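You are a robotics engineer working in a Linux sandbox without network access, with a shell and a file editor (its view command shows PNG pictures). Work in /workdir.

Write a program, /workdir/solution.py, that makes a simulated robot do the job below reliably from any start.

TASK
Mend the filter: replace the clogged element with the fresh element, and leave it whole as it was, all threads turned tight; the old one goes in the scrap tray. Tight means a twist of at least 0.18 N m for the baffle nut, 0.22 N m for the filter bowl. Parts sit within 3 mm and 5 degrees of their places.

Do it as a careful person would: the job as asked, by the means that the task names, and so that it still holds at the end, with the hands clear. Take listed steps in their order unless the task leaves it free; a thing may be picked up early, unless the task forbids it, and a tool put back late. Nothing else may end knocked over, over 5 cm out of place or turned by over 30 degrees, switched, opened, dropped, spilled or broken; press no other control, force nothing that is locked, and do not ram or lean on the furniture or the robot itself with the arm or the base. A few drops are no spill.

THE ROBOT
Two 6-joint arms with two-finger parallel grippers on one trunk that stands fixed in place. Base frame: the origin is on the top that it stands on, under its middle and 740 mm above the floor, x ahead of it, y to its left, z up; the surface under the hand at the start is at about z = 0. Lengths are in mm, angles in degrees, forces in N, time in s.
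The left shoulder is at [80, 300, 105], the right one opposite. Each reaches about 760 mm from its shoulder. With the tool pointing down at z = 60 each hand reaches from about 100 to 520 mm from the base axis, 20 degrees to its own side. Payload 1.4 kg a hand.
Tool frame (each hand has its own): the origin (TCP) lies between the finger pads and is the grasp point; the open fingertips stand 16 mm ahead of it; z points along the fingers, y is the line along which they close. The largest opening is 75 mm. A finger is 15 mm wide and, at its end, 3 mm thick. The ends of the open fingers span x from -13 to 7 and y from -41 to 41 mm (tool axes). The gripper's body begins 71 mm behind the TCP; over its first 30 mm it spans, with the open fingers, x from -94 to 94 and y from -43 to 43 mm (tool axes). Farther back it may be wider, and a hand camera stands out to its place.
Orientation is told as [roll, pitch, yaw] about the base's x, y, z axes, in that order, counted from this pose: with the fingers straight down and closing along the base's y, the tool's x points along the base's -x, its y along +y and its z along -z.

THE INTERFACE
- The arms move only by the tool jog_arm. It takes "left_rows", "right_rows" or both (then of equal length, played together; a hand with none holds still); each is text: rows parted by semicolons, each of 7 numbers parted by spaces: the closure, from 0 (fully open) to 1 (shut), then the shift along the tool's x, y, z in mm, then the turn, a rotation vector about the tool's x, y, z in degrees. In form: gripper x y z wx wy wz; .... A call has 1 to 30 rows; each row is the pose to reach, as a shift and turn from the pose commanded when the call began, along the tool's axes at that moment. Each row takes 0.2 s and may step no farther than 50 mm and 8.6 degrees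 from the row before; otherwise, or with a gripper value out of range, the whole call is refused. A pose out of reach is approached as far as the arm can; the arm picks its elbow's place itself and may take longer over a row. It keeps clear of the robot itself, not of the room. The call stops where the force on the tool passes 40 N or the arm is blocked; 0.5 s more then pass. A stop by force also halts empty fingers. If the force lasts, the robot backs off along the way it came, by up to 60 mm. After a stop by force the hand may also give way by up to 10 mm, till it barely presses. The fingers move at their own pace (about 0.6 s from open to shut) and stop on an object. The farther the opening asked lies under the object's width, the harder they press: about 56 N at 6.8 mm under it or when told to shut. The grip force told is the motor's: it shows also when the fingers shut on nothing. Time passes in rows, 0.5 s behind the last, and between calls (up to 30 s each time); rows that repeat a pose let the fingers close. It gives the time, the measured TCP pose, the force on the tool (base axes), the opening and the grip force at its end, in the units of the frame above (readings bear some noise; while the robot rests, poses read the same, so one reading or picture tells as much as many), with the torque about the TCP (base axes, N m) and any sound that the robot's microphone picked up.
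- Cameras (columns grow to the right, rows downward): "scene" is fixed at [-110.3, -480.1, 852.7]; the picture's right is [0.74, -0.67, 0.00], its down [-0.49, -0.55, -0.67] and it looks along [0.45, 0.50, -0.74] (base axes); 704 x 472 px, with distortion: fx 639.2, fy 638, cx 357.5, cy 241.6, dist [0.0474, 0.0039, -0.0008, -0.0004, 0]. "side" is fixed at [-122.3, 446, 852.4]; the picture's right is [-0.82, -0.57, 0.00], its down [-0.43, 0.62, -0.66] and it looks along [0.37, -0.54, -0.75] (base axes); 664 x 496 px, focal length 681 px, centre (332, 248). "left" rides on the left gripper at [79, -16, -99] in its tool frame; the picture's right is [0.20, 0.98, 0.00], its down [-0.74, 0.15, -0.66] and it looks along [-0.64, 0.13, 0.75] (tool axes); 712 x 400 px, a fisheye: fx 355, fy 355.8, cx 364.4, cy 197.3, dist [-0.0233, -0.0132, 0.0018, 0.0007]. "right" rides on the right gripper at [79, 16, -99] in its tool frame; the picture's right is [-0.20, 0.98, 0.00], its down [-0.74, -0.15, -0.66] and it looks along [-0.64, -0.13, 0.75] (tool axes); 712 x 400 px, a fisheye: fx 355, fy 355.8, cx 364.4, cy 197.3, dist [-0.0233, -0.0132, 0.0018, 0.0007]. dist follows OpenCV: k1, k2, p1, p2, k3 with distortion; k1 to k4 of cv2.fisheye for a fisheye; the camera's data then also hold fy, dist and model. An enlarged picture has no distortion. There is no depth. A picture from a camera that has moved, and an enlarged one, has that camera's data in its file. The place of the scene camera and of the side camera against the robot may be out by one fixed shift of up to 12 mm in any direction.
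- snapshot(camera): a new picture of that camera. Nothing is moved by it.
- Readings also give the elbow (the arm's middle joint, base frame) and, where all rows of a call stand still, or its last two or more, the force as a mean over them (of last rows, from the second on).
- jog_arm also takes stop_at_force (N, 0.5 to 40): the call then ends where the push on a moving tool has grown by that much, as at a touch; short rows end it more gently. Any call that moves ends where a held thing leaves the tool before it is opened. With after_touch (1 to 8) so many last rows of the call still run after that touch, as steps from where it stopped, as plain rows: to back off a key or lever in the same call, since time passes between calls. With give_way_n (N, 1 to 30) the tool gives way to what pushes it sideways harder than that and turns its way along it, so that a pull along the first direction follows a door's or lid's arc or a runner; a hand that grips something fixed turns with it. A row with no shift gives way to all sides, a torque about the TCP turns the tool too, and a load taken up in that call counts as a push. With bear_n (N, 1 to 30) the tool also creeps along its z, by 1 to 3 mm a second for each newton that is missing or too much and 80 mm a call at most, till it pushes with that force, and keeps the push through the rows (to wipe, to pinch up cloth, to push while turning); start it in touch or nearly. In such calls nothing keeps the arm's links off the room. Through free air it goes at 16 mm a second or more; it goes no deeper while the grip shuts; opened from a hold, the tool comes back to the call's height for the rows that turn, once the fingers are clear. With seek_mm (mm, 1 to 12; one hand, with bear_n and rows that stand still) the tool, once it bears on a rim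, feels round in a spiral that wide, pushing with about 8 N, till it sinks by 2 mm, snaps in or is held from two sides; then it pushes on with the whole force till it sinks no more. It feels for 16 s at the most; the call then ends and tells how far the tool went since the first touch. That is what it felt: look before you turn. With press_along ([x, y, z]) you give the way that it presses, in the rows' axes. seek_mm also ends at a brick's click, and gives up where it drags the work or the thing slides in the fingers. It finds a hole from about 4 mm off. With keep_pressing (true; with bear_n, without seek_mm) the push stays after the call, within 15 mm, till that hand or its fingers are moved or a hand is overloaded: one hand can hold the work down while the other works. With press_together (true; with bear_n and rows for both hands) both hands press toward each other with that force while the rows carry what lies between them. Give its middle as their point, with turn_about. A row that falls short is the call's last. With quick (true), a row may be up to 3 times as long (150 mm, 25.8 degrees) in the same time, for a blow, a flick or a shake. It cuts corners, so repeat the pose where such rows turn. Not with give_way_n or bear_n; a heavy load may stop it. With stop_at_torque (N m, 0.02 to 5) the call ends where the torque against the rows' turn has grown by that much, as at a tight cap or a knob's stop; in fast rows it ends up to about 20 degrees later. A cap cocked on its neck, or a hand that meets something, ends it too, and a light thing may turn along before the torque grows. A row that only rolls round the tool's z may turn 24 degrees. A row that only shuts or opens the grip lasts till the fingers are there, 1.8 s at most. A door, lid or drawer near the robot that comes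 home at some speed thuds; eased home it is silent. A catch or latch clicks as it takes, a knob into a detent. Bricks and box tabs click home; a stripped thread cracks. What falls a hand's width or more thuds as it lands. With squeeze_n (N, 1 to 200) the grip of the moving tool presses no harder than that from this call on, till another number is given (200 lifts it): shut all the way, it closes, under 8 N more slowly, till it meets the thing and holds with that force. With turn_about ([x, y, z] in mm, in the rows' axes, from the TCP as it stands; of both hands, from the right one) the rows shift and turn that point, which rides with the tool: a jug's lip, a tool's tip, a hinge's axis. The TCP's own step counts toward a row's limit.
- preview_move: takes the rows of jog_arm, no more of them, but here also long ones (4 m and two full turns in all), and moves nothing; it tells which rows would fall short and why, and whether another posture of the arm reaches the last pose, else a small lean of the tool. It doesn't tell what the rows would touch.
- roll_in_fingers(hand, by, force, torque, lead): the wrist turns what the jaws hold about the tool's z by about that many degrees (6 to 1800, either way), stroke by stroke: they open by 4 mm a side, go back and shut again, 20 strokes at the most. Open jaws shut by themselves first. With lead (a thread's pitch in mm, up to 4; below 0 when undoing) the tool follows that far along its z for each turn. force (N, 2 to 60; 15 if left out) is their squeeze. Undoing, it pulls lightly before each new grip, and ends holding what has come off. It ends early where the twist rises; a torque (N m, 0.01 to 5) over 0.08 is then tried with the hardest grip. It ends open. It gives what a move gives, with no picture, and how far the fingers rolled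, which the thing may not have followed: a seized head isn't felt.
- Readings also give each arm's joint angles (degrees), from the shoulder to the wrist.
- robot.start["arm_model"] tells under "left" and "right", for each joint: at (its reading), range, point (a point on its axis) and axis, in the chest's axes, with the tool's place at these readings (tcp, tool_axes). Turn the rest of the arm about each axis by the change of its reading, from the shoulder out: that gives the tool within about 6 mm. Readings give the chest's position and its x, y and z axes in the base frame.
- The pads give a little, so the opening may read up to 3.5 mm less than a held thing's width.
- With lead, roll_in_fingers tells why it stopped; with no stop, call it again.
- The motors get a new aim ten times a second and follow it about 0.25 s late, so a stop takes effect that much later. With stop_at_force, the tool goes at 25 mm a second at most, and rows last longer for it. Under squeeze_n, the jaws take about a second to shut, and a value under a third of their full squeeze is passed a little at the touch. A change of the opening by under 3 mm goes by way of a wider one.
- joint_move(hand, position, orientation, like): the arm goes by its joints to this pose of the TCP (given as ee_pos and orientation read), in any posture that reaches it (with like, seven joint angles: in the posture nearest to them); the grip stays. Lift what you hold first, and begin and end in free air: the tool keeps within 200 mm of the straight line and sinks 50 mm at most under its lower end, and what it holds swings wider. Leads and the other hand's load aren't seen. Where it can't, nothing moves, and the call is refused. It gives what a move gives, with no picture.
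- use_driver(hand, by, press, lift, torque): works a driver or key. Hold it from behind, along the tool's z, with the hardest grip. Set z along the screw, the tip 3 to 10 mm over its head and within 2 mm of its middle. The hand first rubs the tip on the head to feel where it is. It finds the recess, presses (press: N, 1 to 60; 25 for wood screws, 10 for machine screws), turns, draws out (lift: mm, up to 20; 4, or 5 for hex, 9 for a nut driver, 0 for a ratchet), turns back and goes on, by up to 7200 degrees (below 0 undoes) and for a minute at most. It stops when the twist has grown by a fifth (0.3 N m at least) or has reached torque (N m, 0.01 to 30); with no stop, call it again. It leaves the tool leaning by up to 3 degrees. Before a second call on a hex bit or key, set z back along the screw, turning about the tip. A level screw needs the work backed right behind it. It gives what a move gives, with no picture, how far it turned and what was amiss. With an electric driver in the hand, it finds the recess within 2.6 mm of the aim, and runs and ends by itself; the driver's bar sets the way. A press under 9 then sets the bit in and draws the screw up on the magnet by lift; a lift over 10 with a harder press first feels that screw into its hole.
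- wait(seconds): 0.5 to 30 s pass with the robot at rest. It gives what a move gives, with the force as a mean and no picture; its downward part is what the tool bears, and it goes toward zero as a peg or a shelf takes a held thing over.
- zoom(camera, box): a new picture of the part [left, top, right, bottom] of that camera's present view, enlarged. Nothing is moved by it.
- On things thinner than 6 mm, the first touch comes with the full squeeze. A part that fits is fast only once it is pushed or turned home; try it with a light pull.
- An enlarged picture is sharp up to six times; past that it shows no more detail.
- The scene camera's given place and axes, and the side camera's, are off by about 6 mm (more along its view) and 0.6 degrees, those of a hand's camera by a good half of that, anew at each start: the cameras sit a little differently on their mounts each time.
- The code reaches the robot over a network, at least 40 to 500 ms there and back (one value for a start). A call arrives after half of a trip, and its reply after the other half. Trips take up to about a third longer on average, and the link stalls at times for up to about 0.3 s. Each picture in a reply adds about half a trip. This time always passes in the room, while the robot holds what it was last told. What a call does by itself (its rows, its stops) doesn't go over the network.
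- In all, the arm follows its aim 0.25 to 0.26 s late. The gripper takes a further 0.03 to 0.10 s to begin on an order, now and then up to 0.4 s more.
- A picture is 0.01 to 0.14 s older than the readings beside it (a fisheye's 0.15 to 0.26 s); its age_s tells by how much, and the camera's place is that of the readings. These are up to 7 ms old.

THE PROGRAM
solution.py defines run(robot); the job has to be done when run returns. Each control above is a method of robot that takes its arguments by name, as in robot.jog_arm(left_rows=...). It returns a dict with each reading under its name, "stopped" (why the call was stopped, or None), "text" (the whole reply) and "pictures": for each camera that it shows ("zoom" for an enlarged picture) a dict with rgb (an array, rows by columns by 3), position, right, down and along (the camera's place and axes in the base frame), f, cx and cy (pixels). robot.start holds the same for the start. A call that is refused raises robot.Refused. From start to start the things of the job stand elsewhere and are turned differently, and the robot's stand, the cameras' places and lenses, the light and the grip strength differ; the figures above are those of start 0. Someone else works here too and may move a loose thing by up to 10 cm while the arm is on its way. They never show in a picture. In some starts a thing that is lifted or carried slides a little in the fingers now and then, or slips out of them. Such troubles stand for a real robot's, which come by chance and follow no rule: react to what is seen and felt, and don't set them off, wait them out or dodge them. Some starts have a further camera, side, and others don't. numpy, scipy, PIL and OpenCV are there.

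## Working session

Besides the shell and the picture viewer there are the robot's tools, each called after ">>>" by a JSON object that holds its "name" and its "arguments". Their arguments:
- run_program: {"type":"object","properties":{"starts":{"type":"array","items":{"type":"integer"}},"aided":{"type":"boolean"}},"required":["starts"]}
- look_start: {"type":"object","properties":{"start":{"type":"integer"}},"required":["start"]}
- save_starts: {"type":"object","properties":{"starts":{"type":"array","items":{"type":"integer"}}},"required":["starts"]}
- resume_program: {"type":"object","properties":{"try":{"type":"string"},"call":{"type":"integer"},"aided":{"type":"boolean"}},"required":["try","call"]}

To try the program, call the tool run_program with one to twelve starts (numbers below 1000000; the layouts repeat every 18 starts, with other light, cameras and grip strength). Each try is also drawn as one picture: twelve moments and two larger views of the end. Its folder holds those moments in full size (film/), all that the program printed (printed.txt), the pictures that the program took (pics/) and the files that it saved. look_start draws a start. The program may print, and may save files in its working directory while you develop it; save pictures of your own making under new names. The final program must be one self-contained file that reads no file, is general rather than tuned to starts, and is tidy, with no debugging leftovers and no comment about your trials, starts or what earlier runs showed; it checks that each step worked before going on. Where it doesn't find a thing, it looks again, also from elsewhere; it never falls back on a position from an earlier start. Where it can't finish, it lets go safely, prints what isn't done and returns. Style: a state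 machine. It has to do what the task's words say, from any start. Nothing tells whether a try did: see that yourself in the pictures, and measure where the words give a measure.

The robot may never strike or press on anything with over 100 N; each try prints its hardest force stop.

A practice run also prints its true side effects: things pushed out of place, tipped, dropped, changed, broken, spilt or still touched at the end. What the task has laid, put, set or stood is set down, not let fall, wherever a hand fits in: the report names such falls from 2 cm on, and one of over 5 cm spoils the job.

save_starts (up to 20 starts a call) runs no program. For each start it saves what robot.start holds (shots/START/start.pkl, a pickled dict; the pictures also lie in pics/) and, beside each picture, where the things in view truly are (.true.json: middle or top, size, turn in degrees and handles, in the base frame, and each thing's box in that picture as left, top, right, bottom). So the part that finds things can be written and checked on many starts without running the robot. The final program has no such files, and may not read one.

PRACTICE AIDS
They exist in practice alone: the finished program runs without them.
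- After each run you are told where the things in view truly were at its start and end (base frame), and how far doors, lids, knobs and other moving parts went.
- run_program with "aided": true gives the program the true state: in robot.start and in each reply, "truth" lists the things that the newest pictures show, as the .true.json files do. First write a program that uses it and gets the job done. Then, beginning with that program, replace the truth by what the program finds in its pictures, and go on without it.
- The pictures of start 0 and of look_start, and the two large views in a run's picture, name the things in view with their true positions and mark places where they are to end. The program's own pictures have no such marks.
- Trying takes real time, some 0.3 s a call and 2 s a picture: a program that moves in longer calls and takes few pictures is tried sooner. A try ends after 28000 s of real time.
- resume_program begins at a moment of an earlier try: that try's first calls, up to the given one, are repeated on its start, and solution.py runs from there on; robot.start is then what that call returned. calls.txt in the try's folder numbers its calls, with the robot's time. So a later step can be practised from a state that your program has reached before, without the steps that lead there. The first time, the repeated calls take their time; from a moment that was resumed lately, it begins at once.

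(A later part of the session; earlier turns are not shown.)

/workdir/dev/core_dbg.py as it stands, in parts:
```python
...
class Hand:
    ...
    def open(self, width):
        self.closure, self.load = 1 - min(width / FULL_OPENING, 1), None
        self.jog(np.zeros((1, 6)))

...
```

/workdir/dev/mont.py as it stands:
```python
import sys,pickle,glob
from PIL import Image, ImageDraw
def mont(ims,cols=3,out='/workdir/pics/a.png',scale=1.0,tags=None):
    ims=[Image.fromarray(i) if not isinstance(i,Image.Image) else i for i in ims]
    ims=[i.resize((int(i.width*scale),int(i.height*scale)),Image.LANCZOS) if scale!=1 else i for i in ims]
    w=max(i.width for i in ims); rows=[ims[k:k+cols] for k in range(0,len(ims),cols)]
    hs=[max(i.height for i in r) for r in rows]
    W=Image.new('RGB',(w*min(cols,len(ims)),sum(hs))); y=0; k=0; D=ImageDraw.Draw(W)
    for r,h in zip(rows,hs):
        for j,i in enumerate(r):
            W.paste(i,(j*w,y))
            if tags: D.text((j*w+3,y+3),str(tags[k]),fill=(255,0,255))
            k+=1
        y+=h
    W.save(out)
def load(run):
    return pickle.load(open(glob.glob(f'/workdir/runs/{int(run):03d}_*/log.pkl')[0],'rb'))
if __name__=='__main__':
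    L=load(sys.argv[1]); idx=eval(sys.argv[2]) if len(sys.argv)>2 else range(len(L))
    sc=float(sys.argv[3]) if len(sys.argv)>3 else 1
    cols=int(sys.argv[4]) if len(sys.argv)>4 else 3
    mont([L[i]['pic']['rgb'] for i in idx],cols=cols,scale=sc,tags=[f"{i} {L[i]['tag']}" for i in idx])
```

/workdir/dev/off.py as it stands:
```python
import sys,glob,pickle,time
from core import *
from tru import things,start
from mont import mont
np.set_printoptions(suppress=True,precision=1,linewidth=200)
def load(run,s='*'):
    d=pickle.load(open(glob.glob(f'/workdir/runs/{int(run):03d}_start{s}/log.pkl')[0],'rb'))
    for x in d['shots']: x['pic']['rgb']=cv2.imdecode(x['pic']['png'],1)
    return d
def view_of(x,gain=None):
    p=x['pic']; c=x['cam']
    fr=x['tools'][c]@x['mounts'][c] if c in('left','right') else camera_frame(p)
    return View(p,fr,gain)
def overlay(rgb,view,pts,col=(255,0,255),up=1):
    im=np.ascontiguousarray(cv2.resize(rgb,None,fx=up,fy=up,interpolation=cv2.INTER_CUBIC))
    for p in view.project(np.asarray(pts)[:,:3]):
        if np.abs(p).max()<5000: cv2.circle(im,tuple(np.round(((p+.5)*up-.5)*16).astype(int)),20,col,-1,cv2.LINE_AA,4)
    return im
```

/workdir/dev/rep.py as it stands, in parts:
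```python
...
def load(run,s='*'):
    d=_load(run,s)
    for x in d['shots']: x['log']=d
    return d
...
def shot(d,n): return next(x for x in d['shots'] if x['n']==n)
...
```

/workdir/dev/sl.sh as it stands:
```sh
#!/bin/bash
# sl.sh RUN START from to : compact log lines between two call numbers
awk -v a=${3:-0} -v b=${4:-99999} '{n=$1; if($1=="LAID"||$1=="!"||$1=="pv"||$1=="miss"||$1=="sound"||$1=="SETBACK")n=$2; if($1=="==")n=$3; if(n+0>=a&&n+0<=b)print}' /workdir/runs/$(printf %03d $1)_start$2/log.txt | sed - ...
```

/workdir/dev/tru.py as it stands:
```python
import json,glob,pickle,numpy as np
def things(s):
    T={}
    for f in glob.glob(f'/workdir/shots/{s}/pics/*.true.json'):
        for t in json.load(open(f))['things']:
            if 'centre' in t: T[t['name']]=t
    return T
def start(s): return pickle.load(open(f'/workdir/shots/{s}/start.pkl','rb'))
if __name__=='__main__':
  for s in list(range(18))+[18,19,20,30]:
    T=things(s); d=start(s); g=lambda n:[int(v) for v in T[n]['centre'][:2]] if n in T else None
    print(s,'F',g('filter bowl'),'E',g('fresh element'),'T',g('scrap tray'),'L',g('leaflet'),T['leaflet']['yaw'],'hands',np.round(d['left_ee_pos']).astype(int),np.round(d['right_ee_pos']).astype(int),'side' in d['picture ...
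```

```bash
cd /workdir/dev; export OMP_NUM_THREADS=1; python3 t31.py 33 67 '[448,451,470]' bowl | cut -c1-250;  ./sl.sh 33 67 245 310 | grep -v " pv " | grep -v " lift "
```

```text
448 true [134.0, -132.0, 29.0] gain [105. 100.  95.] filter [ 285.2 -114.3    0. ] leaflet [ 631.3 -201.5    0. ] 2.0 [626.0, -180.0, 133.0]
  blobs []
  patches []
  -> 0.0 False
  fits []
451 true [134.0, -132.0, 29.0] gain [98. 93. 88.] filter [ 285.2 -114.3    0. ] leaflet [ 631.3 -201.5    0. ] 2.0 [626.0, -180.0, 133.0]
  blobs [[97.0, -51.0]]
  patches [[97.0, -51.0]]
  -> 0.8062015503875969 (array([ 95.9, -64.7,  28.3]), np.float64(91.0))
  fits [([96.0, -65.0, 27.0], 89, np.float64(0.81), 104), ([96.0, -65.0, 27.0], 89, np.float64(0.81), 104), ([96.0, -65.0, 27.0], 89, np.float64(0.81), 104)]
470 true [134.0, -132.0, 29.0] gain [98. 87. 78.] filter [ 285.2 -114.3    0. ] leaflet [ 631.3 -201.5    0. ] 2.0 [626.0, -180.0, 133.0]
  blobs [[97.0, -192.0], [118.0, -96.0]]
  patches [[97.0, -192.0], [118.0, -96.0]]
  -> 0.864 (array([ 96.9, -61.2,  28.3]), np.float64(91.0))
  fits [([97.0, -61.0, 31.0], 90, np.float64(0.86), 108)]
LAID 245 clogged element 60.3078273024338
SETBACK 245 laid on its side for practice
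256 504s spot clogged False q0.12 n6 me None true [-139. 176. 15.] t90
260 515s spot clogged True q0.52 n35 me [-130.5 173.6 15. ] t90 true [-139. 176. 15.] t90
260 515s find clogged 
== SCRAP_CLOGGED 260 cpu 75
267 536s approach left tilt -48 aside 130 merit 12 rank 0
268 536s look_at clogged True L[-124.9 180. 69.2] y-122 l42 w54.8 F[0 0 0] Mz0.02 q0.87 n86 me [-128.3 178.4 18.7] t90 true [-139. 176. 15.] t90
272 543s grip clogged L[-124.6 187.1 24.1] y-121 l42 w28.7 F[1 0 0] Mz-0.02 hold [5.4 -0.1 29.3] -42 0
274 545s gauge clogged True L[-126.2 186.4 62.7] y-121 l42 w28.7 F[1 0 -1] Mz-0.01 hold [6.7 0.2 29.8] -42 -0 q0.86 n82 me [-131.5 178.1 55.9] t90 true [-142. 175. 53.] t90
277 552s approach left tilt -35 aside 70 merit 22 rank 0
278 552s gauge clogged True L[-138.5 159.2 72.4] y-2 l34 w28.7 F[0 1 1] Mz-0.02 hold [6.5 0.2 29.1] -43 -0 q0.93 n88 me [-142.6 159.2 62.1] t14 true [-151. 154. 59.] t15
282 561s lower clogged 2.4 L[-139.1 158.7 35.4] y-1 l36 w28.7 F[1 -1 5] Mz-0.07
285 564s look_at clogged True L[-138.7 159.2 81.3] y-2 l36 w54.7 F[0 0 0] Mz0.00 q0.91 n83 me [-134.9 159.4 23.5] t0 true [-142. 155. 20.] t0
288 571s approach left tilt 0 aside 0 merit 11 rank 0
289 571s look_at clogged True L[-134.8 160. 81.9] y-70 l0 w54.7 F[0 -1 0] Mz-0.02 q0.93 n92 me [-134.7 157.7 22.5] t0 true [-142. 155. 20.] t0
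293 578s grip clogged L[-134.7 156.7 34.1] y-71 l0 w29.4 F[-1 0 0] Mz0.04 hold [0.9 -0.1 31.6] 0 0
295 580s gauge clogged True L[-134.1 156.9 69.9] y-71 l0 w29.4 F[0 0 0] Mz-0.03 hold [1.3 0.2 31.8] -2 -0 q0.86 n85 me [-134.5 157.8 58.1] t2 true [-141. 153. 55.] t1
298 585s approach left tilt -2 aside 0 merit 6 rank 0
299 585s look_at tray True L[19. 215.2 97.5] y-39 l1 w29.4 F[-1 0 -1] Mz0.01 q0.73 n48 me [24.5 231.9 -1.9] t0 true [10. 232. 13.] t0
300 585s gauge clogged True L[19. 215.2 97.5] y-39 l1 w29.4 F[-1 0 -1] Mz0.01 hold [1.7 0.3 31.2] -2 -0 q0.82 n81 me [17.6 216. 86.3] t1 true [6. 215. 86.] t1
304 595s lower clogged -0.3 L[26.6 231.5 34.9] y-39 l2 w29.4 F[0 0 4] Mz-0.02
307 598s look_at clogged True L[26.4 232.5 76.7] y-39 l3 w55.3 F[-1 0 -2] Mz0.03 q0.90 n89 me [24.7 233.4 23.9] t0 true [12. 234. 24.] t0
== FIT_FRESH 307 cpu 83
```

View /workdir/pics/a.png

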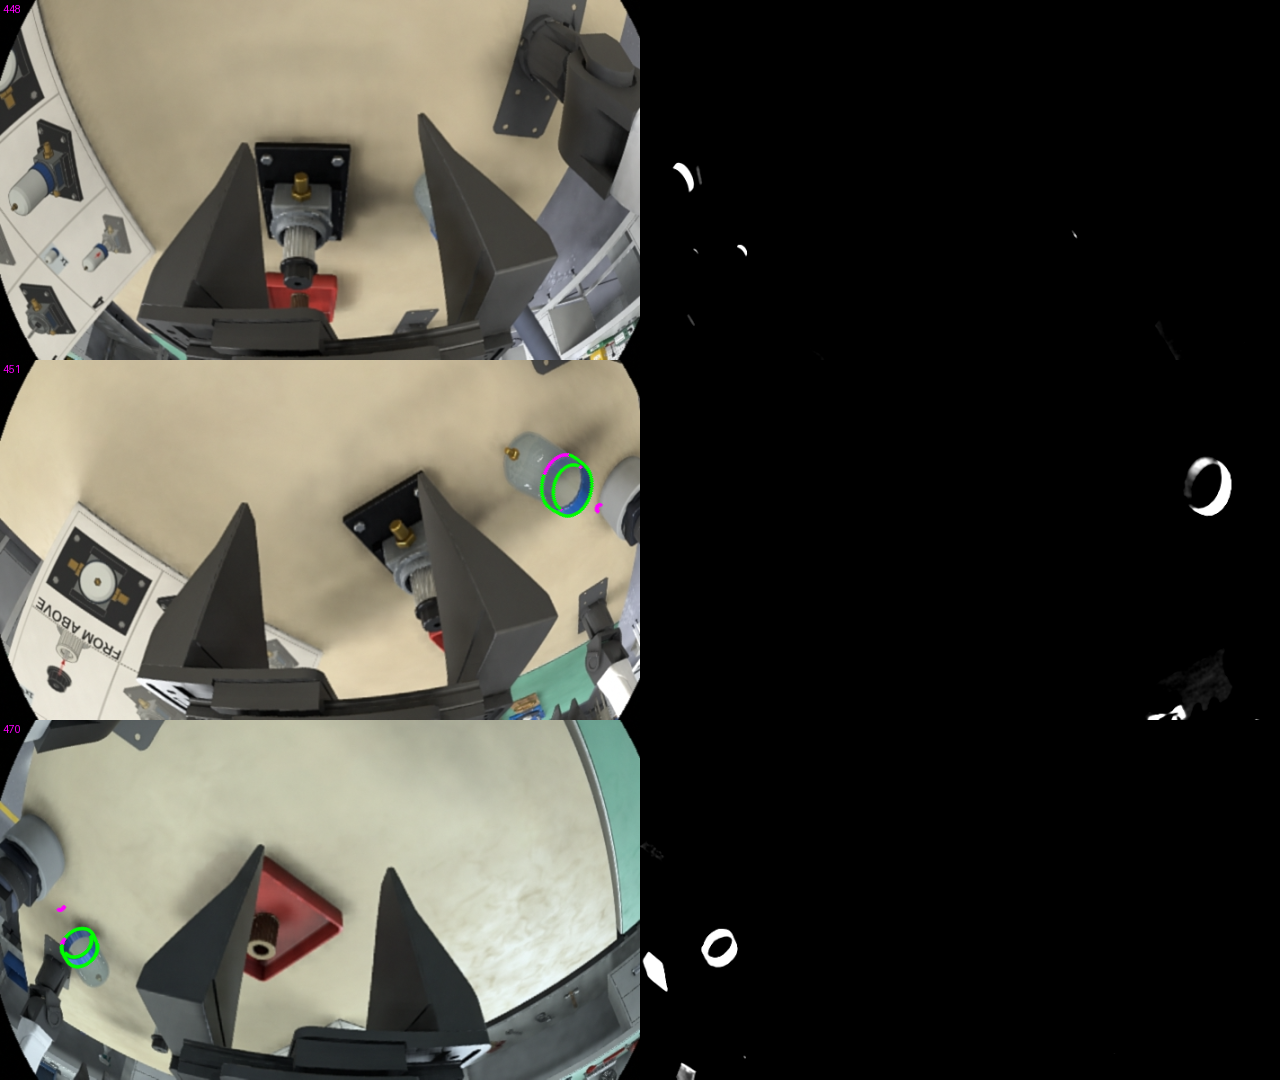

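```bash
cd /workdir/dev; ./sl.sh 33 35 225 400 170| grep -v " lift " | awk '/ pv /{c++; if(c%6!=1)next} {print}' | head -70
```

```text
226 449s lower clogged -1.4 L[1.9 223.8 36.3] y-33 l14 w29.3 F[-1 0 6] Mz0.02
229 453s look_at clogged True L[1.2 224.2 84.6] y-33 l13 w55.7 F[0 1 0] Mz0.01 q0.87 n87 me [2.9 220. 24.4] t0 true [7. 221. 24.] t0
== FIT_FRESH 229 cpu 52
 pv 230 row 1: the arm would meet the robot's body; short by 20.0 mm and 5.0 degrees; no clear posture reaches the last pose from here)
 pv 242 row 1: the arm would meet the robot's body; short by 25.0 mm and 2.0 degrees; no clear posture reaches the last pose from here; it does with the tool 
 pv 250 row 1: the arm would meet the robot's body; short by 65.0 mm and 42.0 degrees; no clear posture reaches the last pose from here; it does with the tool
256 463s approach !
260 500s approach right tilt 0 aside 0 merit 12 rank 0
261 500s look_at bowl True R[8.3 -192.1 123.2] y11 l0 w74.8 F[0 -1 0] Mz-0.01 q0.98 n116 me [5.9 -192.4 47.5] t0 true [4. -190. 49.] t0
265 507s grip bowl R[5.8 -192.4 37. ] y12 l0 w54.3 F[0 0 1] Mz-0.01 hold [-0. 0. 38.] 0 -0
267 509s gauge bowl True R[6. -192.8 73.2] y12 l0 w54.3 F[-1 0 -1] Mz0.01 hold [-0.8 -0.1 38.3] 1 0 q0.98 n117 me [6.9 -192.4 83.4] t1 true [5. -190. 84.] t0
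270 514s approach right tilt 1 aside 0 merit 39 rank 0
271 514s gauge bowl True R[95.8 -176.7 75.9] y11 l1 w54.3 F[-1 0 -2] Mz0.02 hold [-0.8 -0.1 38.2] 1 1 q0.97 n114 me [96.4 -176.3 86.2] t1 true [94. -175. 88.] t1
275 522s lower bowl -1.5 R[96.2 -176.9 36.6] y11 l1 w54.3 F[1 1 4] Mz0.00
278 526s look_at bowl True R[96.9 -177.2 118.1] y11 l1 w75.0 F[0 0 -1] Mz-0.01 q0.99 n117 me [96.3 -177.7 47.1] t0 true [95. -176. 49.] t0
 pv 283 row 16: the arm would meet the robot's body; short by 4.0 mm and 1.0 degrees; another posture of the arm reaches the last pose)
 pv 290 row 17: the arm would meet the robot's body; short by 12.0 mm and 3.0 degrees; another posture of the arm reaches the last pose)
 miss 294 approach [3.4 -2.7 42.5 4.4 -11.7 0.1] []
294 542s approach !
SETBACK 294 row 1 steps farther than a row can; nothing moved
== FIT_FRESH 294 cpu 87
 pv 298 row 14: the arm would meet the robot's body; short by 6.0 mm and 1.0 degrees; another posture of the arm reaches the last pose)
 pv 304 row 14: the arm would meet the robot's body; short by 3.0 mm and 0.0 degrees; another posture of the arm reaches the last pose)
318 579s approach right tilt -25 aside -20 merit 3 rank 7
319 579s look_at fresh True R[-132.5 -206.7 77.6] y3 l25 w54.9 F[-1 0 0] Mz-0.01 q1.00 n92 me [-144.1 -198.8 23. ] t0 true [-143. -194. 20.] t0
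323 586s grip fresh R[-139.7 -197.9 32.5] y3 l25 w28.8 F[-1 0 1] Mz0.01 hold [4.4 0. 29.4] -24 -0
325 588s gauge fresh True R[-140.2 -197.7 72. ] y4 l25 w28.8 F[1 0 -1] Mz0.02 hold [3. -0.1 30.6] -24 0 q0.91 n86 me [-143.3 -197.8 61.5] t1 true [-144. -194. 59.] t0
327 588s approach !
SETBACK 327 no hand can get there
== FIT_FRESH 327 cpu 115
329 588s approach !
SETBACK 329 no hand can get there
== FIT_FRESH 329 cpu 121
331 588s approach !
SETBACK 331 no hand can get there
== FIT_FRESH 331 cpu 126
333 588s approach !
SETBACK 333 no hand can get there
== FIT_FRESH 333 cpu 132
335 588s approach !
SETBACK 335 no hand can get there
338 625s approach right tilt -25 aside -60 merit 24 rank 0
339 625s gauge fresh True R[-6.7 -270.1 67.7] y-68 l25 w28.8 F[0 0 0] Mz0.00 hold [3. -0.2 30.8] -24 0 q0.82 n78 me [-7.7 -267.2 57. ] t0 true [-8. -266. 57.] t1
343 633s lower fresh -0.7 R[-5.2 -270.4 30.1] y-69 l24 w28.8 F[2 0 5] Mz0.00
346 637s look_at fresh True R[-6.8 -269.2 75.1] y-69 l25 w54.9 F[1 0 0] Mz-0.04 q0.93 n87 me [-6.6 -266.1 20.4] t0 true [-6. -265. 20.] t0
```

```bash
cd /workdir/dev; ./sl.sh 33 71 215 250 170| grep -v " lift " | head -30; cat mock.py
```

```text
215 394s gauge clogged True L[-0.1 220. 94. ] y-34 l14 w29.3 F[0 -1 1] Mz0.00 hold [-4. -0.1 30. ] 15 0 q0.86 n86 me [3.2 217.9 83.9] t1 true [10. 215. 82.] t1
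219 402s lower clogged 1.6 L[5.2 224.7 35.6] y-34 l16 w29.3 F[0 1 6] Mz0.01
222 406s look_at clogged True L[4. 225.2 83.6] y-34 l15 w55.2 F[0 0 0] Mz-0.01 q0.88 n88 me [9.8 222.1 25.5] t0 true [16. 220. 24.] t0
== FIT_FRESH 222 cpu 51
 pv 225 row 1: the arm would meet the robot's body; short by 4.0 mm and 1.0 degrees; no clear posture reaches the last pose from here; it does with the tool t
 pv 226 row 1: the arm would meet the robot's body; short by 86.0 mm and 16.0 degrees; another posture of the arm reaches the last pose)
229 419s approach right tilt 0 aside -30 merit 4 rank 1
230 419s look_at fresh True R[-131.4 -204.1 79. ] y-7 l1 w54.7 F[0 0 0] Mz0.03 q1.00 n100 me [-140.3 -200.1 21. ] t0 true [-143. -194. 20.] t0
 pv 231 row 1: the arm would meet the robot's body; short by 9.0 mm and 0.0 degrees; no clear posture reaches the last pose from here; it does with the tool t
 pv 232 row 1: the arm would meet the robot's body; short by 25.0 mm and 3.0 degrees; no clear posture reaches the last pose from here; it does with the tool 
235 423s approach right tilt -15 aside -30 merit 5 rank 1
236 423s look_at fresh True R[-138.5 -201.8 75.9] y-3 l15 w54.7 F[0 1 0] Mz0.01 q1.00 n98 me [-142.1 -199.9 22.3] t0 true [-143. -194. 20.] t0
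 ! 239 stopped in row 7 (right hand): the force on the tool changed by as much as was asked
 miss 239 FIT_FRESH [-1.7 0.1 25.3 0.2 0.8 0.1] ['stopped in row 7 (right hand)']
SETBACK 239 the right hand was stopped: stopped in row 7 (right hand): the force on the tool changed by as much as was asked
== FIT_FRESH 239 cpu 56
 pv 240 row 1: the arm would meet the robot's body; short by 8.0 mm and 5.0 degrees; no clear posture reaches the last pose from here; it does with the tool t
 pv 242 row 10: the arm would meet the robot's body; short by 4.0 mm and 0.0 degrees; another posture of the arm reaches the last pose)
242 427s approach !
SETBACK 242 the right hand finds no way back
== FIT_FRESH 242 cpu 69
 pv 243 row 1: the arm would meet the robot's body; short by 8.0 mm and 5.0 degrees; no clear posture reaches the last pose from here; it does with the tool t
 pv 245 row 10: the arm would meet the robot's body; short by 4.0 mm and 0.0 degrees; another posture of the arm reaches the last pose)
245 427s approach !
SETBACK 245 the right hand finds no way back
== FIT_FRESH 245 cpu 83
 pv 246 row 1: the arm would meet the robot's body; short by 8.0 mm and 5.0 degrees; no clear posture reaches the last pose from here; it does with the tool t
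 pv 248 row 10: the arm would meet the robot's body; short by 4.0 mm and 0.0 degrees; another posture of the arm reaches the last pose)
248 427s approach !
SETBACK 248 the right hand finds no way back
import sys,time
from off import *
import core
class Ref(Exception): pass
class Mock:
    Refused=Ref
    def __init__(s,n):
        s.start=start(n); s.r={k:v for k,v in s.start.items() if k not in('pictures','arm_model')}; s.r['stopped']=None; s.t=0; s.n=0; s.worst=[]
    def preview_move(s,**kw):
        side='left' if 'left_rows' in kw else 'right'; h=[h for h in s.job.hands if h.side==side][0]; s.pv=getattr(s,'pv',0)+1
        rows=np.array([[float(v) for v in r.split()] for r in kw[side+'_rows'].split(';')]); assert len(rows)<=30
        B=h.reading@pose(rows[:,1:4],rotation(rows[:,4:])); JO=h.chain.forward(h.chain.inverse(B)[0])[1]; m=-1 if side=='left' else 1
        def seg(p,a,b):
            d=b-a; t=np.clip(((p-a)*d).sum(-1)/(d*d).sum(-1),0,1); return np.linalg.norm(p-a-t[...,None]*d,axis=-1)
        P=apply(B,[[-11,34,-11],[-11,-34,-11],[-8,46,-64],[-8,-46,-64],[83,18*m,-139]])
        g=np.minimum.reduce([seg(P,JO[:,None,1],JO[:,None,2])+17]+[seg(P,o.chain.base,o.chain.base+Z*(38 if o is h else 200)) for o in s.job.hands]).min(1)-87
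        return dict(text='ok' if g.min()>0 else 'fall short: row %d'%((g<=0).argmax()+1)+(' no clear posture' if g[-1]<0 else ''))
    def jog_arm(s,**kw):
        side='left' if 'left_rows' in kw else 'right'; h=[h for h in s.job.hands if h.side==side][0]
        rows=np.array([[float(v) for v in r.split()] for r in kw[side+'_rows'].split(';')]); assert len(rows)<=30
        P=np.concatenate([np.eye(4)[None],pose(rows[:,1:4],rotation(rows[:,4:]))]); d=difference(P[1:],P[:-1])
        k=3 if kw.get('quick') else 1
        if np.linalg.norm(d[:,:3],axis=1).max()>50*k or np.linalg.norm(d[:,3:],axis=1).max()>8.6*k: raise Ref('row too long %s'%np.linalg.norm(d[:,3:],axis=1).round(1))
        T=h.reading@P[-1]; s.t+=0.2*len(rows)+0.9; s.n+=1; r=s.r; r['stopped']=None
        q,ok=h.chain.inverse(h.reading@P[1:])
        if not ok.all() or (q<h.chain.limits[:,0]).any() or (q>h.chain.limits[:,1]).any(): print('   LIMIT',side,s.state,q.min(0).round(),q.max(0).round())
        if 'bear_n' in kw and not rows[:,1:].any(): T=raised(T,-4)
        if 'stop_at_torque' in kw and h.load.backed_off<100: r['stopped']='torque'
        r[side+'_moment']=[0,0,r[side+'_moment'][2]+0.1 if len(rows)==4 else 0]
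        r[side+'_ee_pos']=T[:3,3]; r[side+'_orientation']=Rotation.from_matrix(T[:3,:3]@FINGERS_DOWN).as_euler('xyz',degrees=True)
        if rows[0,0]>0.99:
            if r[side+'_gripper_width']!=getattr(h,'w',None):
                tcp=h.tool[:3,3]; p=min([p for p in s.job.scene.parts if p.frame is not None],key=lambda p:np.linalg.norm(p.frame[:3,3]+p.grip*Z-tcp)); h.w=r[side+'_gripper_width']=p.width
        else: r[side+'_gripper_width']=75*(1-rows[0,0])
        return dict(r)
def go(n,seed=0,verbose=False):
    m=Mock(n); J=m.job=Job(m); S=J.scene; T=things(n); rng=np.random.default_rng(seed)
    g=lambda k,yaw=0:upright([*T[k]['centre'][:2],0],yaw)
    S.leaflet.frame=g('leaflet',T['leaflet']['yaw']+90); notes=[]
    def look_round(h):
        J.use(h)
        for l in h.lookouts[::-1]+h.lookouts: J.travel(h,l,40)
        S.filter.frame=g('filter bowl'); S.tray.frame=g('scrap tray'); S.fresh.frame=g('fresh element')
        for p in S.assembly()[1:]: S.mount(p)
        if seed: h.errors[:9]=rng.normal(size=9)*[*[1.7]*6,5,5,3]; h.locate()
        return []
    J.look_round=look_round; J.take_bearings=lambda *a:True; J.look_at=lambda *a:True; J.sits_on_filter=lambda *a:True; S.gauge=lambda h:True
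    J.comes_up=lambda h: m.state.startswith('REM') and h.load.backed_off>=360*6/h.load.thread.pitch
    for k,f in list(J.states.items()):
        def w(k=k,f=f): m.state=k.name; return f()
        J.states[k]=w
    cg=J.reach_for
    def choose(p,*a):
        st=cg(p,*a); h=st.hand; notes.append('%s:%s%.0f/%.0f m%.0f'%(p.name.split()[p.name[0] in'fb' and p.name[1]!='r'][:3],h.side[0],tilt_of(st.hold),wrapped(bearing(st.frame[:3,0])-h.azimuth(st.frame[:3,3])),st.merit)); return st
    J.reach_for=choose; rt=S.route
    def route(h,*a):
        t=rt(h,*a)
        if t is not None: c=S.clearance(h,t,h.opening); m.worst.append((round(c.min()),m.state,h.side[0]))
        return t
    S.route=route; sd=J.set_down
    def set_down(h,f): notes.append('@%.0f,%.0f'%tuple(f[:2,3])); sd(h,f)
    J.set_down=set_down
    t=time.time(); J.run(); print(n,' | '.join(notes),'calls',m.n,'pv',m.pv,'t %.0f'%m.t,'cpu %.0f'%(time.time()-t),sorted(m.worst)[:3],'park',[p.frame[:2,3].round() for p in()])
if __name__=='__main__':
    for n in eval(sys.argv[1]): go(n,int(sys.argv[2]) if len(sys.argv)>2 else 0)
```

```bash
cd /workdir/dev; ls ../runs/033_start71/film; sed -n 221,242p ../runs/033_start71/calls.txt | cut -c1-150; ./sl.sh 33 71 95 125 170| grep -v " lift " | tail -5; cat off.py
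```

```text
00_0s.png
01_34s.png
02_60s.png
03_79s.png
04_102s.png
05_135s.png
06_169s.png
07_216s.png
08_269s.png
09_319s.png
10_398s.png
11_484s.png
221 405.7 s jog_arm
222 405.8 s zoom
223 407.8 s preview_move
224 413.2 s jog_arm
225 413.4 s preview_move
226 413.5 s preview_move
227 414.6 s jog_arm
228 414.8 s preview_move
229 419.1 s jog_arm
230 419.1 s zoom
231 419.7 s preview_move
232 421.2 s preview_move
233 421.3 s preview_move
234 421.5 s preview_move
235 423.4 s jog_arm
236 423.4 s zoom
237 424.0 s preview_move
238 425.2 s jog_arm
239 427.2 s jog_arm
240 428.7 s preview_move
241 428.8 s preview_move
242 429.0 s preview_move
== REMOVE_NUT 115 cpu 38
119 212s approach right tilt 0 aside -88 merit 12 rank 0
120 212s correct True R[-1.8 -0.8 160.7] y-40 l3 w50.1 F[-1 -1 -2] Mz0.03 d [-0.2 -0.6 0.2 -0.1 -0. -0.1] q0.87 n102
123 216s correct True R[-0.2 -0.1 112. ] y-40 l0 w50.1 F[1 1 1] Mz0.01 d [0.4 -0.6 0.2 0. -0. -0.1] q0.86 n83
124 219s grip nut R[0.4 -0.8 111.7] y-40 l0 w25.0 F[0 1 -1] Mz0.06 hold [0.8 0.1 21.7] 0 -0
import sys,glob,pickle,time
from core import *
from tru import things,start
from mont import mont
np.set_printoptions(suppress=True,precision=1,linewidth=200)
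def load(run,s='*'):
    d=pickle.load(open(glob.glob(f'/workdir/runs/{int(run):03d}_start{s}/log.pkl')[0],'rb'))
    for x in d['shots']: x['pic']['rgb']=cv2.imdecode(x['pic']['png'],1)
    return d
def view_of(x,gain=None):
    p=x['pic']; c=x['cam']
    fr=x['tools'][c]@x['mounts'][c] if c in('left','right') else camera_frame(p)
    return View(p,fr,gain)
def overlay(rgb,view,pts,col=(255,0,255),up=1):
    im=np.ascontiguousarray(cv2.resize(rgb,None,fx=up,fy=up,interpolation=cv2.INTER_CUBIC))
    for p in view.project(np.asarray(pts)[:,:3]):
        if np.abs(p).max()<5000: cv2.circle(im,tuple(np.round(((p+.5)*up-.5)*16).astype(int)),20,col,-1,cv2.LINE_AA,4)
    return im
```

```bash
cd /workdir/dev; export OMP_NUM_THREADS=1; ./sl.sh 33 71 60 115 170| grep -v " lift " | tail -3; python3 - <<'E'
from rep import *
d=load(33,71); ims=[cv2.imread('../runs/033_start71/film/%s'%f)[...,::-1] for f in('10_398s.png','11_484s.png')]
for n in(230,236):
    x=shot(d,n); print(x['truth']['filter bowl']['centre'],x['frames']['filter bowl'][:3,3]); ims.append(x['pic']['rgb'])
ims=[np.ascontiguousarray(cv2.resize(i,None,fx=640/i.shape[1],fy=640/i.shape[1])) for i in ims]
mont(ims,cols=2)
E
```

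```text
112 200s lower bowl -1.2 R[8.2 -192. 37.6] y11 l1 w53.9 F[0 1 5] Mz-0.01
115 204s look_at bowl True R[7.3 -191.5 121.4] y12 l0 w74.6 F[0 -1 0] Mz-0.01 q0.99 n118 me [7.6 -192.1 47.8] t0 true [4. -190. 49.] t0
== REMOVE_NUT 115 cpu 38
[224.0, -199.0, 49.0] [ 279.3 -255.1   -0.7]
[224.0, -199.0, 49.0] [ 279.3 -255.1   -0.7]
```

View /workdir/pics/a.png

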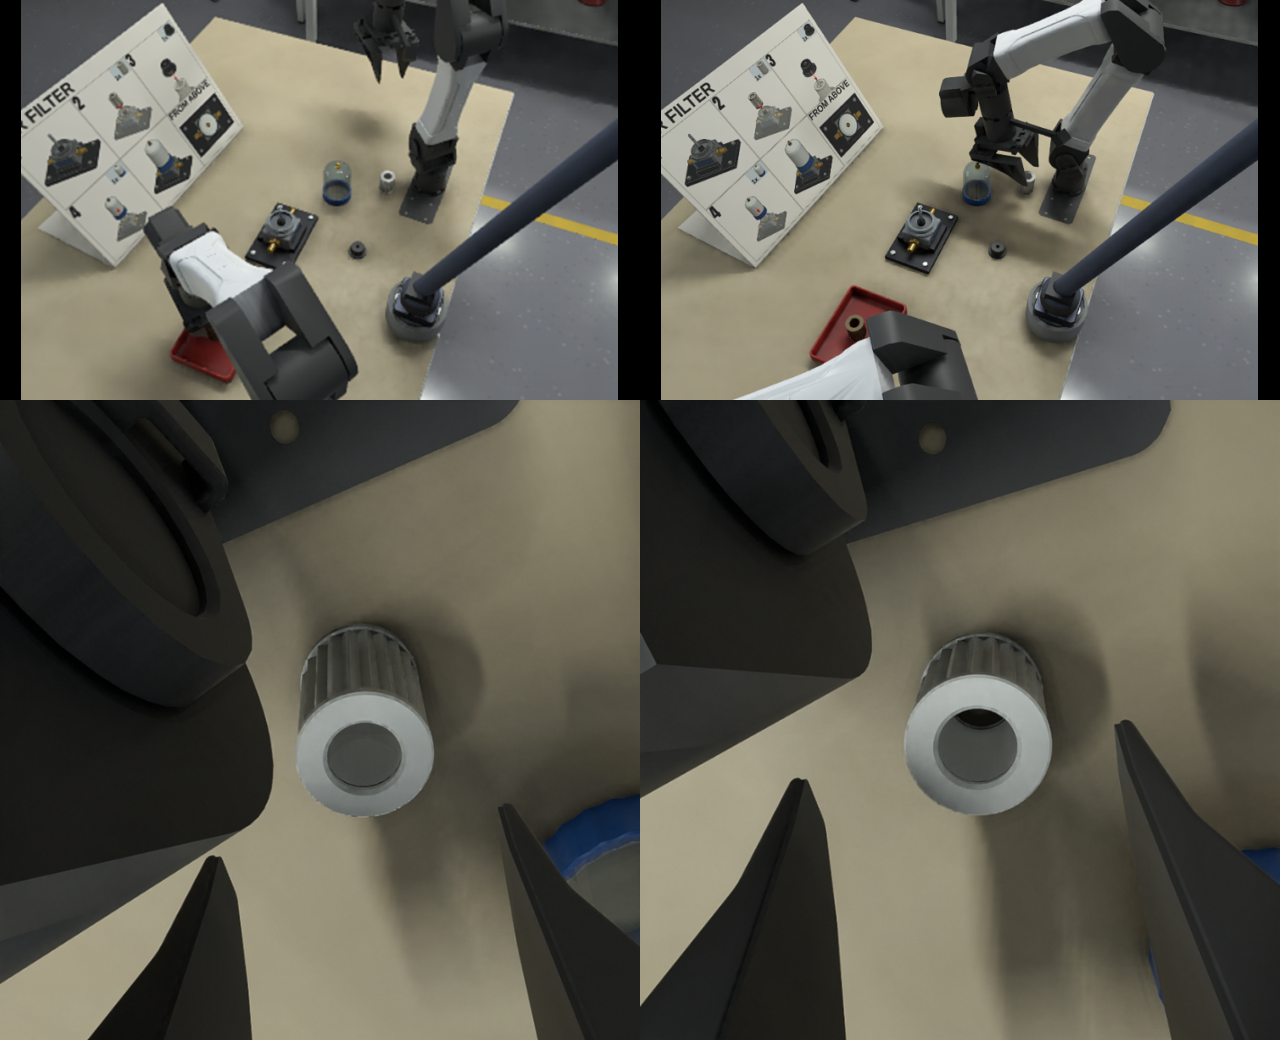

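```bash
cd /workdir/dev; export OMP_NUM_THREADS=1; cat > t35.py <<'E'
import sys,glob,pickle,numpy as np
for f in sorted(glob.glob('/workdir/runs/0[23][0-9]_start*/log.pkl')):
    if int(f.split('/')[3][:3]) not in eval(sys.argv[1]): continue
    try: d=pickle.load(open(f,'rb'))
    except Exception as e: continue
    last={}; held={}
    for x in d['shots']:
        for h in x['hands'].values():
            if h['load']: held[h['load']]=x['n']
        for k,t in x['truth'].items():
            c=np.array(t['centre'],float)
            if k in last and np.linalg.norm((c-last[k][0])[:2])>9 and (k not in held or held[k]<last[k][2]):
                print(f.split('/')[3],k,last[k][0],'->',c,'first listed at new place',x['n'],x['stack'][:2],'old first seen',last[k][2], 'held',held.get(k))
            if k not in last or np.abs(c-last[k][0]).max()>1.5: last[k]=(c,x['n'],x['n'])
E
python3 t35.py '[28,30,33]' | cut -c1-220
```

```text
028_start42 baffle nut [137. -74.   9.] -> [  56. -124.    9.] first listed at new place 245 ['FIT_NUT', 'look_at'] old first seen 187 held 182
030_start54 fresh element [205.  34.  20.] -> [170.  80.  20.] first listed at new place 226 ['FIT_FRESH', 'look_at'] old first seen 10 held None
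030_start55 fresh element [ 399. -196.   20.] -> [ 463. -137.   20.] first listed at new place 111 ['REMOVE_BOWL', 'find'] old first seen 7 held None
030_start60 baffle nut [ 251. -196.    9.] -> [ 262. -137.    9.] first listed at new place 254 ['FIT_NUT', 'look_at'] old first seen 199 held 193
030_start67 filter bowl [ 287. -294.   49.] -> [ 301. -240.   49.] first listed at new place 403 ['FIT_BOWL', 'look_at'] old first seen 179 held 172
033_start60 clogged element [145. -94.  15.] -> [ 144. -106.   15.] first listed at new place 261 ['FIT_FRESH'] old first seen 234 held 224
033_start67 scrap tray [290. 110.  13.] -> [290. 122.  13.] first listed at new place 285 ['SCRAP_CLOGGED', 'look_at'] old first seen 7 held None
033_start68 fresh element [145.  79.  15.] -> [179. 133.  15.] first listed at new place 256 ['FIT_FRESH', 'look_at'] old first seen 248 held 230
033_start71 filter bowl [ 284. -250.   49.] -> [ 224. -199.   49.] first listed at new place 203 ['SCRAP_CLOGGED'] old first seen 115 held 109
```

```bash
cd /workdir/dev; export OMP_NUM_THREADS=1; ./sl.sh 33 71 115 215 150| grep -v " lift \| grip \|comes_up" | head -40; python3 - <<'E'
from rep import *
d=load(33,71); ims=[cv2.imread('../runs/033_start71/film/%s'%f)[...,::-1] for f in('07_216s.png','08_269s.png','09_319s.png','10_398s.png')]
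ims=[np.ascontiguousarray(cv2.resize(i,None,fx=640/i.shape[1],fy=640/i.shape[1])) for i in ims]
mont(ims,cols=2)
E
```

```text
115 204s look_at bowl True R[7.3 -191.5 121.4] y12 l0 w74.6 F[0 -1 0] Mz-0.01 q0.99 n118 me [7.6 -192.1 47.8] t0 true [4. -190. 49.] t0
== REMOVE_NUT 115 cpu 38
119 212s approach right tilt 0 aside -88 merit 12 rank 0
120 212s correct True R[-1.8 -0.8 160.7] y-40 l3 w50.1 F[-1 -1 -2] Mz0.03 d [-0.2 -0.6 0.2 -0.1 -0. -0.1] q0.87 n102
123 216s correct True R[-0.2 -0.1 112. ] y-40 l0 w50.1 F[1 1 1] Mz0.01 d [0.4 -0.6 0.2 0. -0. -0.1] q0.86 n83
150 276s correct True R[-2.3 -0.3 116.5] y-39 l0 w50.0 F[1 0 1] Mz0.05 d [-0.5 -0. 0. 0. 0. 0. ] q0.89 n86
179 335s correct True R[-1.3 0.1 118.8] y-39 l0 w49.8 F[0 0 0] Mz0.02 d [-0.2 0. 0.2 -0. -0. 0. ] q0.87 n86
185 348s approach right tilt -0 aside 0 merit 27 rank 0
186 348s gauge nut True R[-142.2 -28.8 61.1] y72 l0 w24.3 F[0 -2 0] Mz-0.01 hold [-2.6 -0. 24.5] -0 0 q0.98 n50 me [-141.4 -26.3 45.5] t0 true [-143. 
189 355s lower nut 1.2 R[-142.1 -30.1 25.8] y71 l0 w23.8 F[-1 2 5] Mz-0.02
192 358s look_at nut True R[-142.5 -31.2 72.6] y72 l1 w50.9 F[-1 0 0] Mz0.04 q0.97 n57 me [-142.3 -28.7 10.1] t0 true [-143. -26. 9.] t0
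== SCRAP_CLOGGED 192 cpu 45
202 378s approach left tilt 14 aside 0 merit 9 rank 0
203 378s correct True L[0.9 1.5 122.8] y-60 l13 w55.0 F[1 0 -1] Mz0.01 d [1.4 1.2 -0.4 0.2 -0.2 0.1] q0.80 n56
206 382s correct True L[-1.5 1.9 85. ] y-60 l14 w55.0 F[1 -1 0] Mz-0.03 d [-0.8 0.9 0.1 0.1 -0.1 0. ] q0.93 n63
210 388s gauge clogged True L[-2.4 3.2 142.3] y-60 l15 w29.3 F[-2 2 -2] Mz-0.03 hold [-4. -0.1 30.2] 14 -0 q0.88 n88 me [-0.3 -0.3 132.1] t0 true [-1.
213 394s approach left tilt 14 aside 0 merit 6 rank 0
214 394s look_at tray True L[-0.1 220. 94. ] y-34 l14 w29.3 F[0 -1 1] Mz0.00 q0.70 n50 me [8.7 223.1 0.2] t0 true [10. 220. 13.] t0
215 394s gauge clogged True L[-0.1 220. 94. ] y-34 l14 w29.3 F[0 -1 1] Mz0.00 hold [-4. -0.1 30. ] 15 0 q0.86 n86 me [3.2 217.9 83.9] t1 true [10. 215
```

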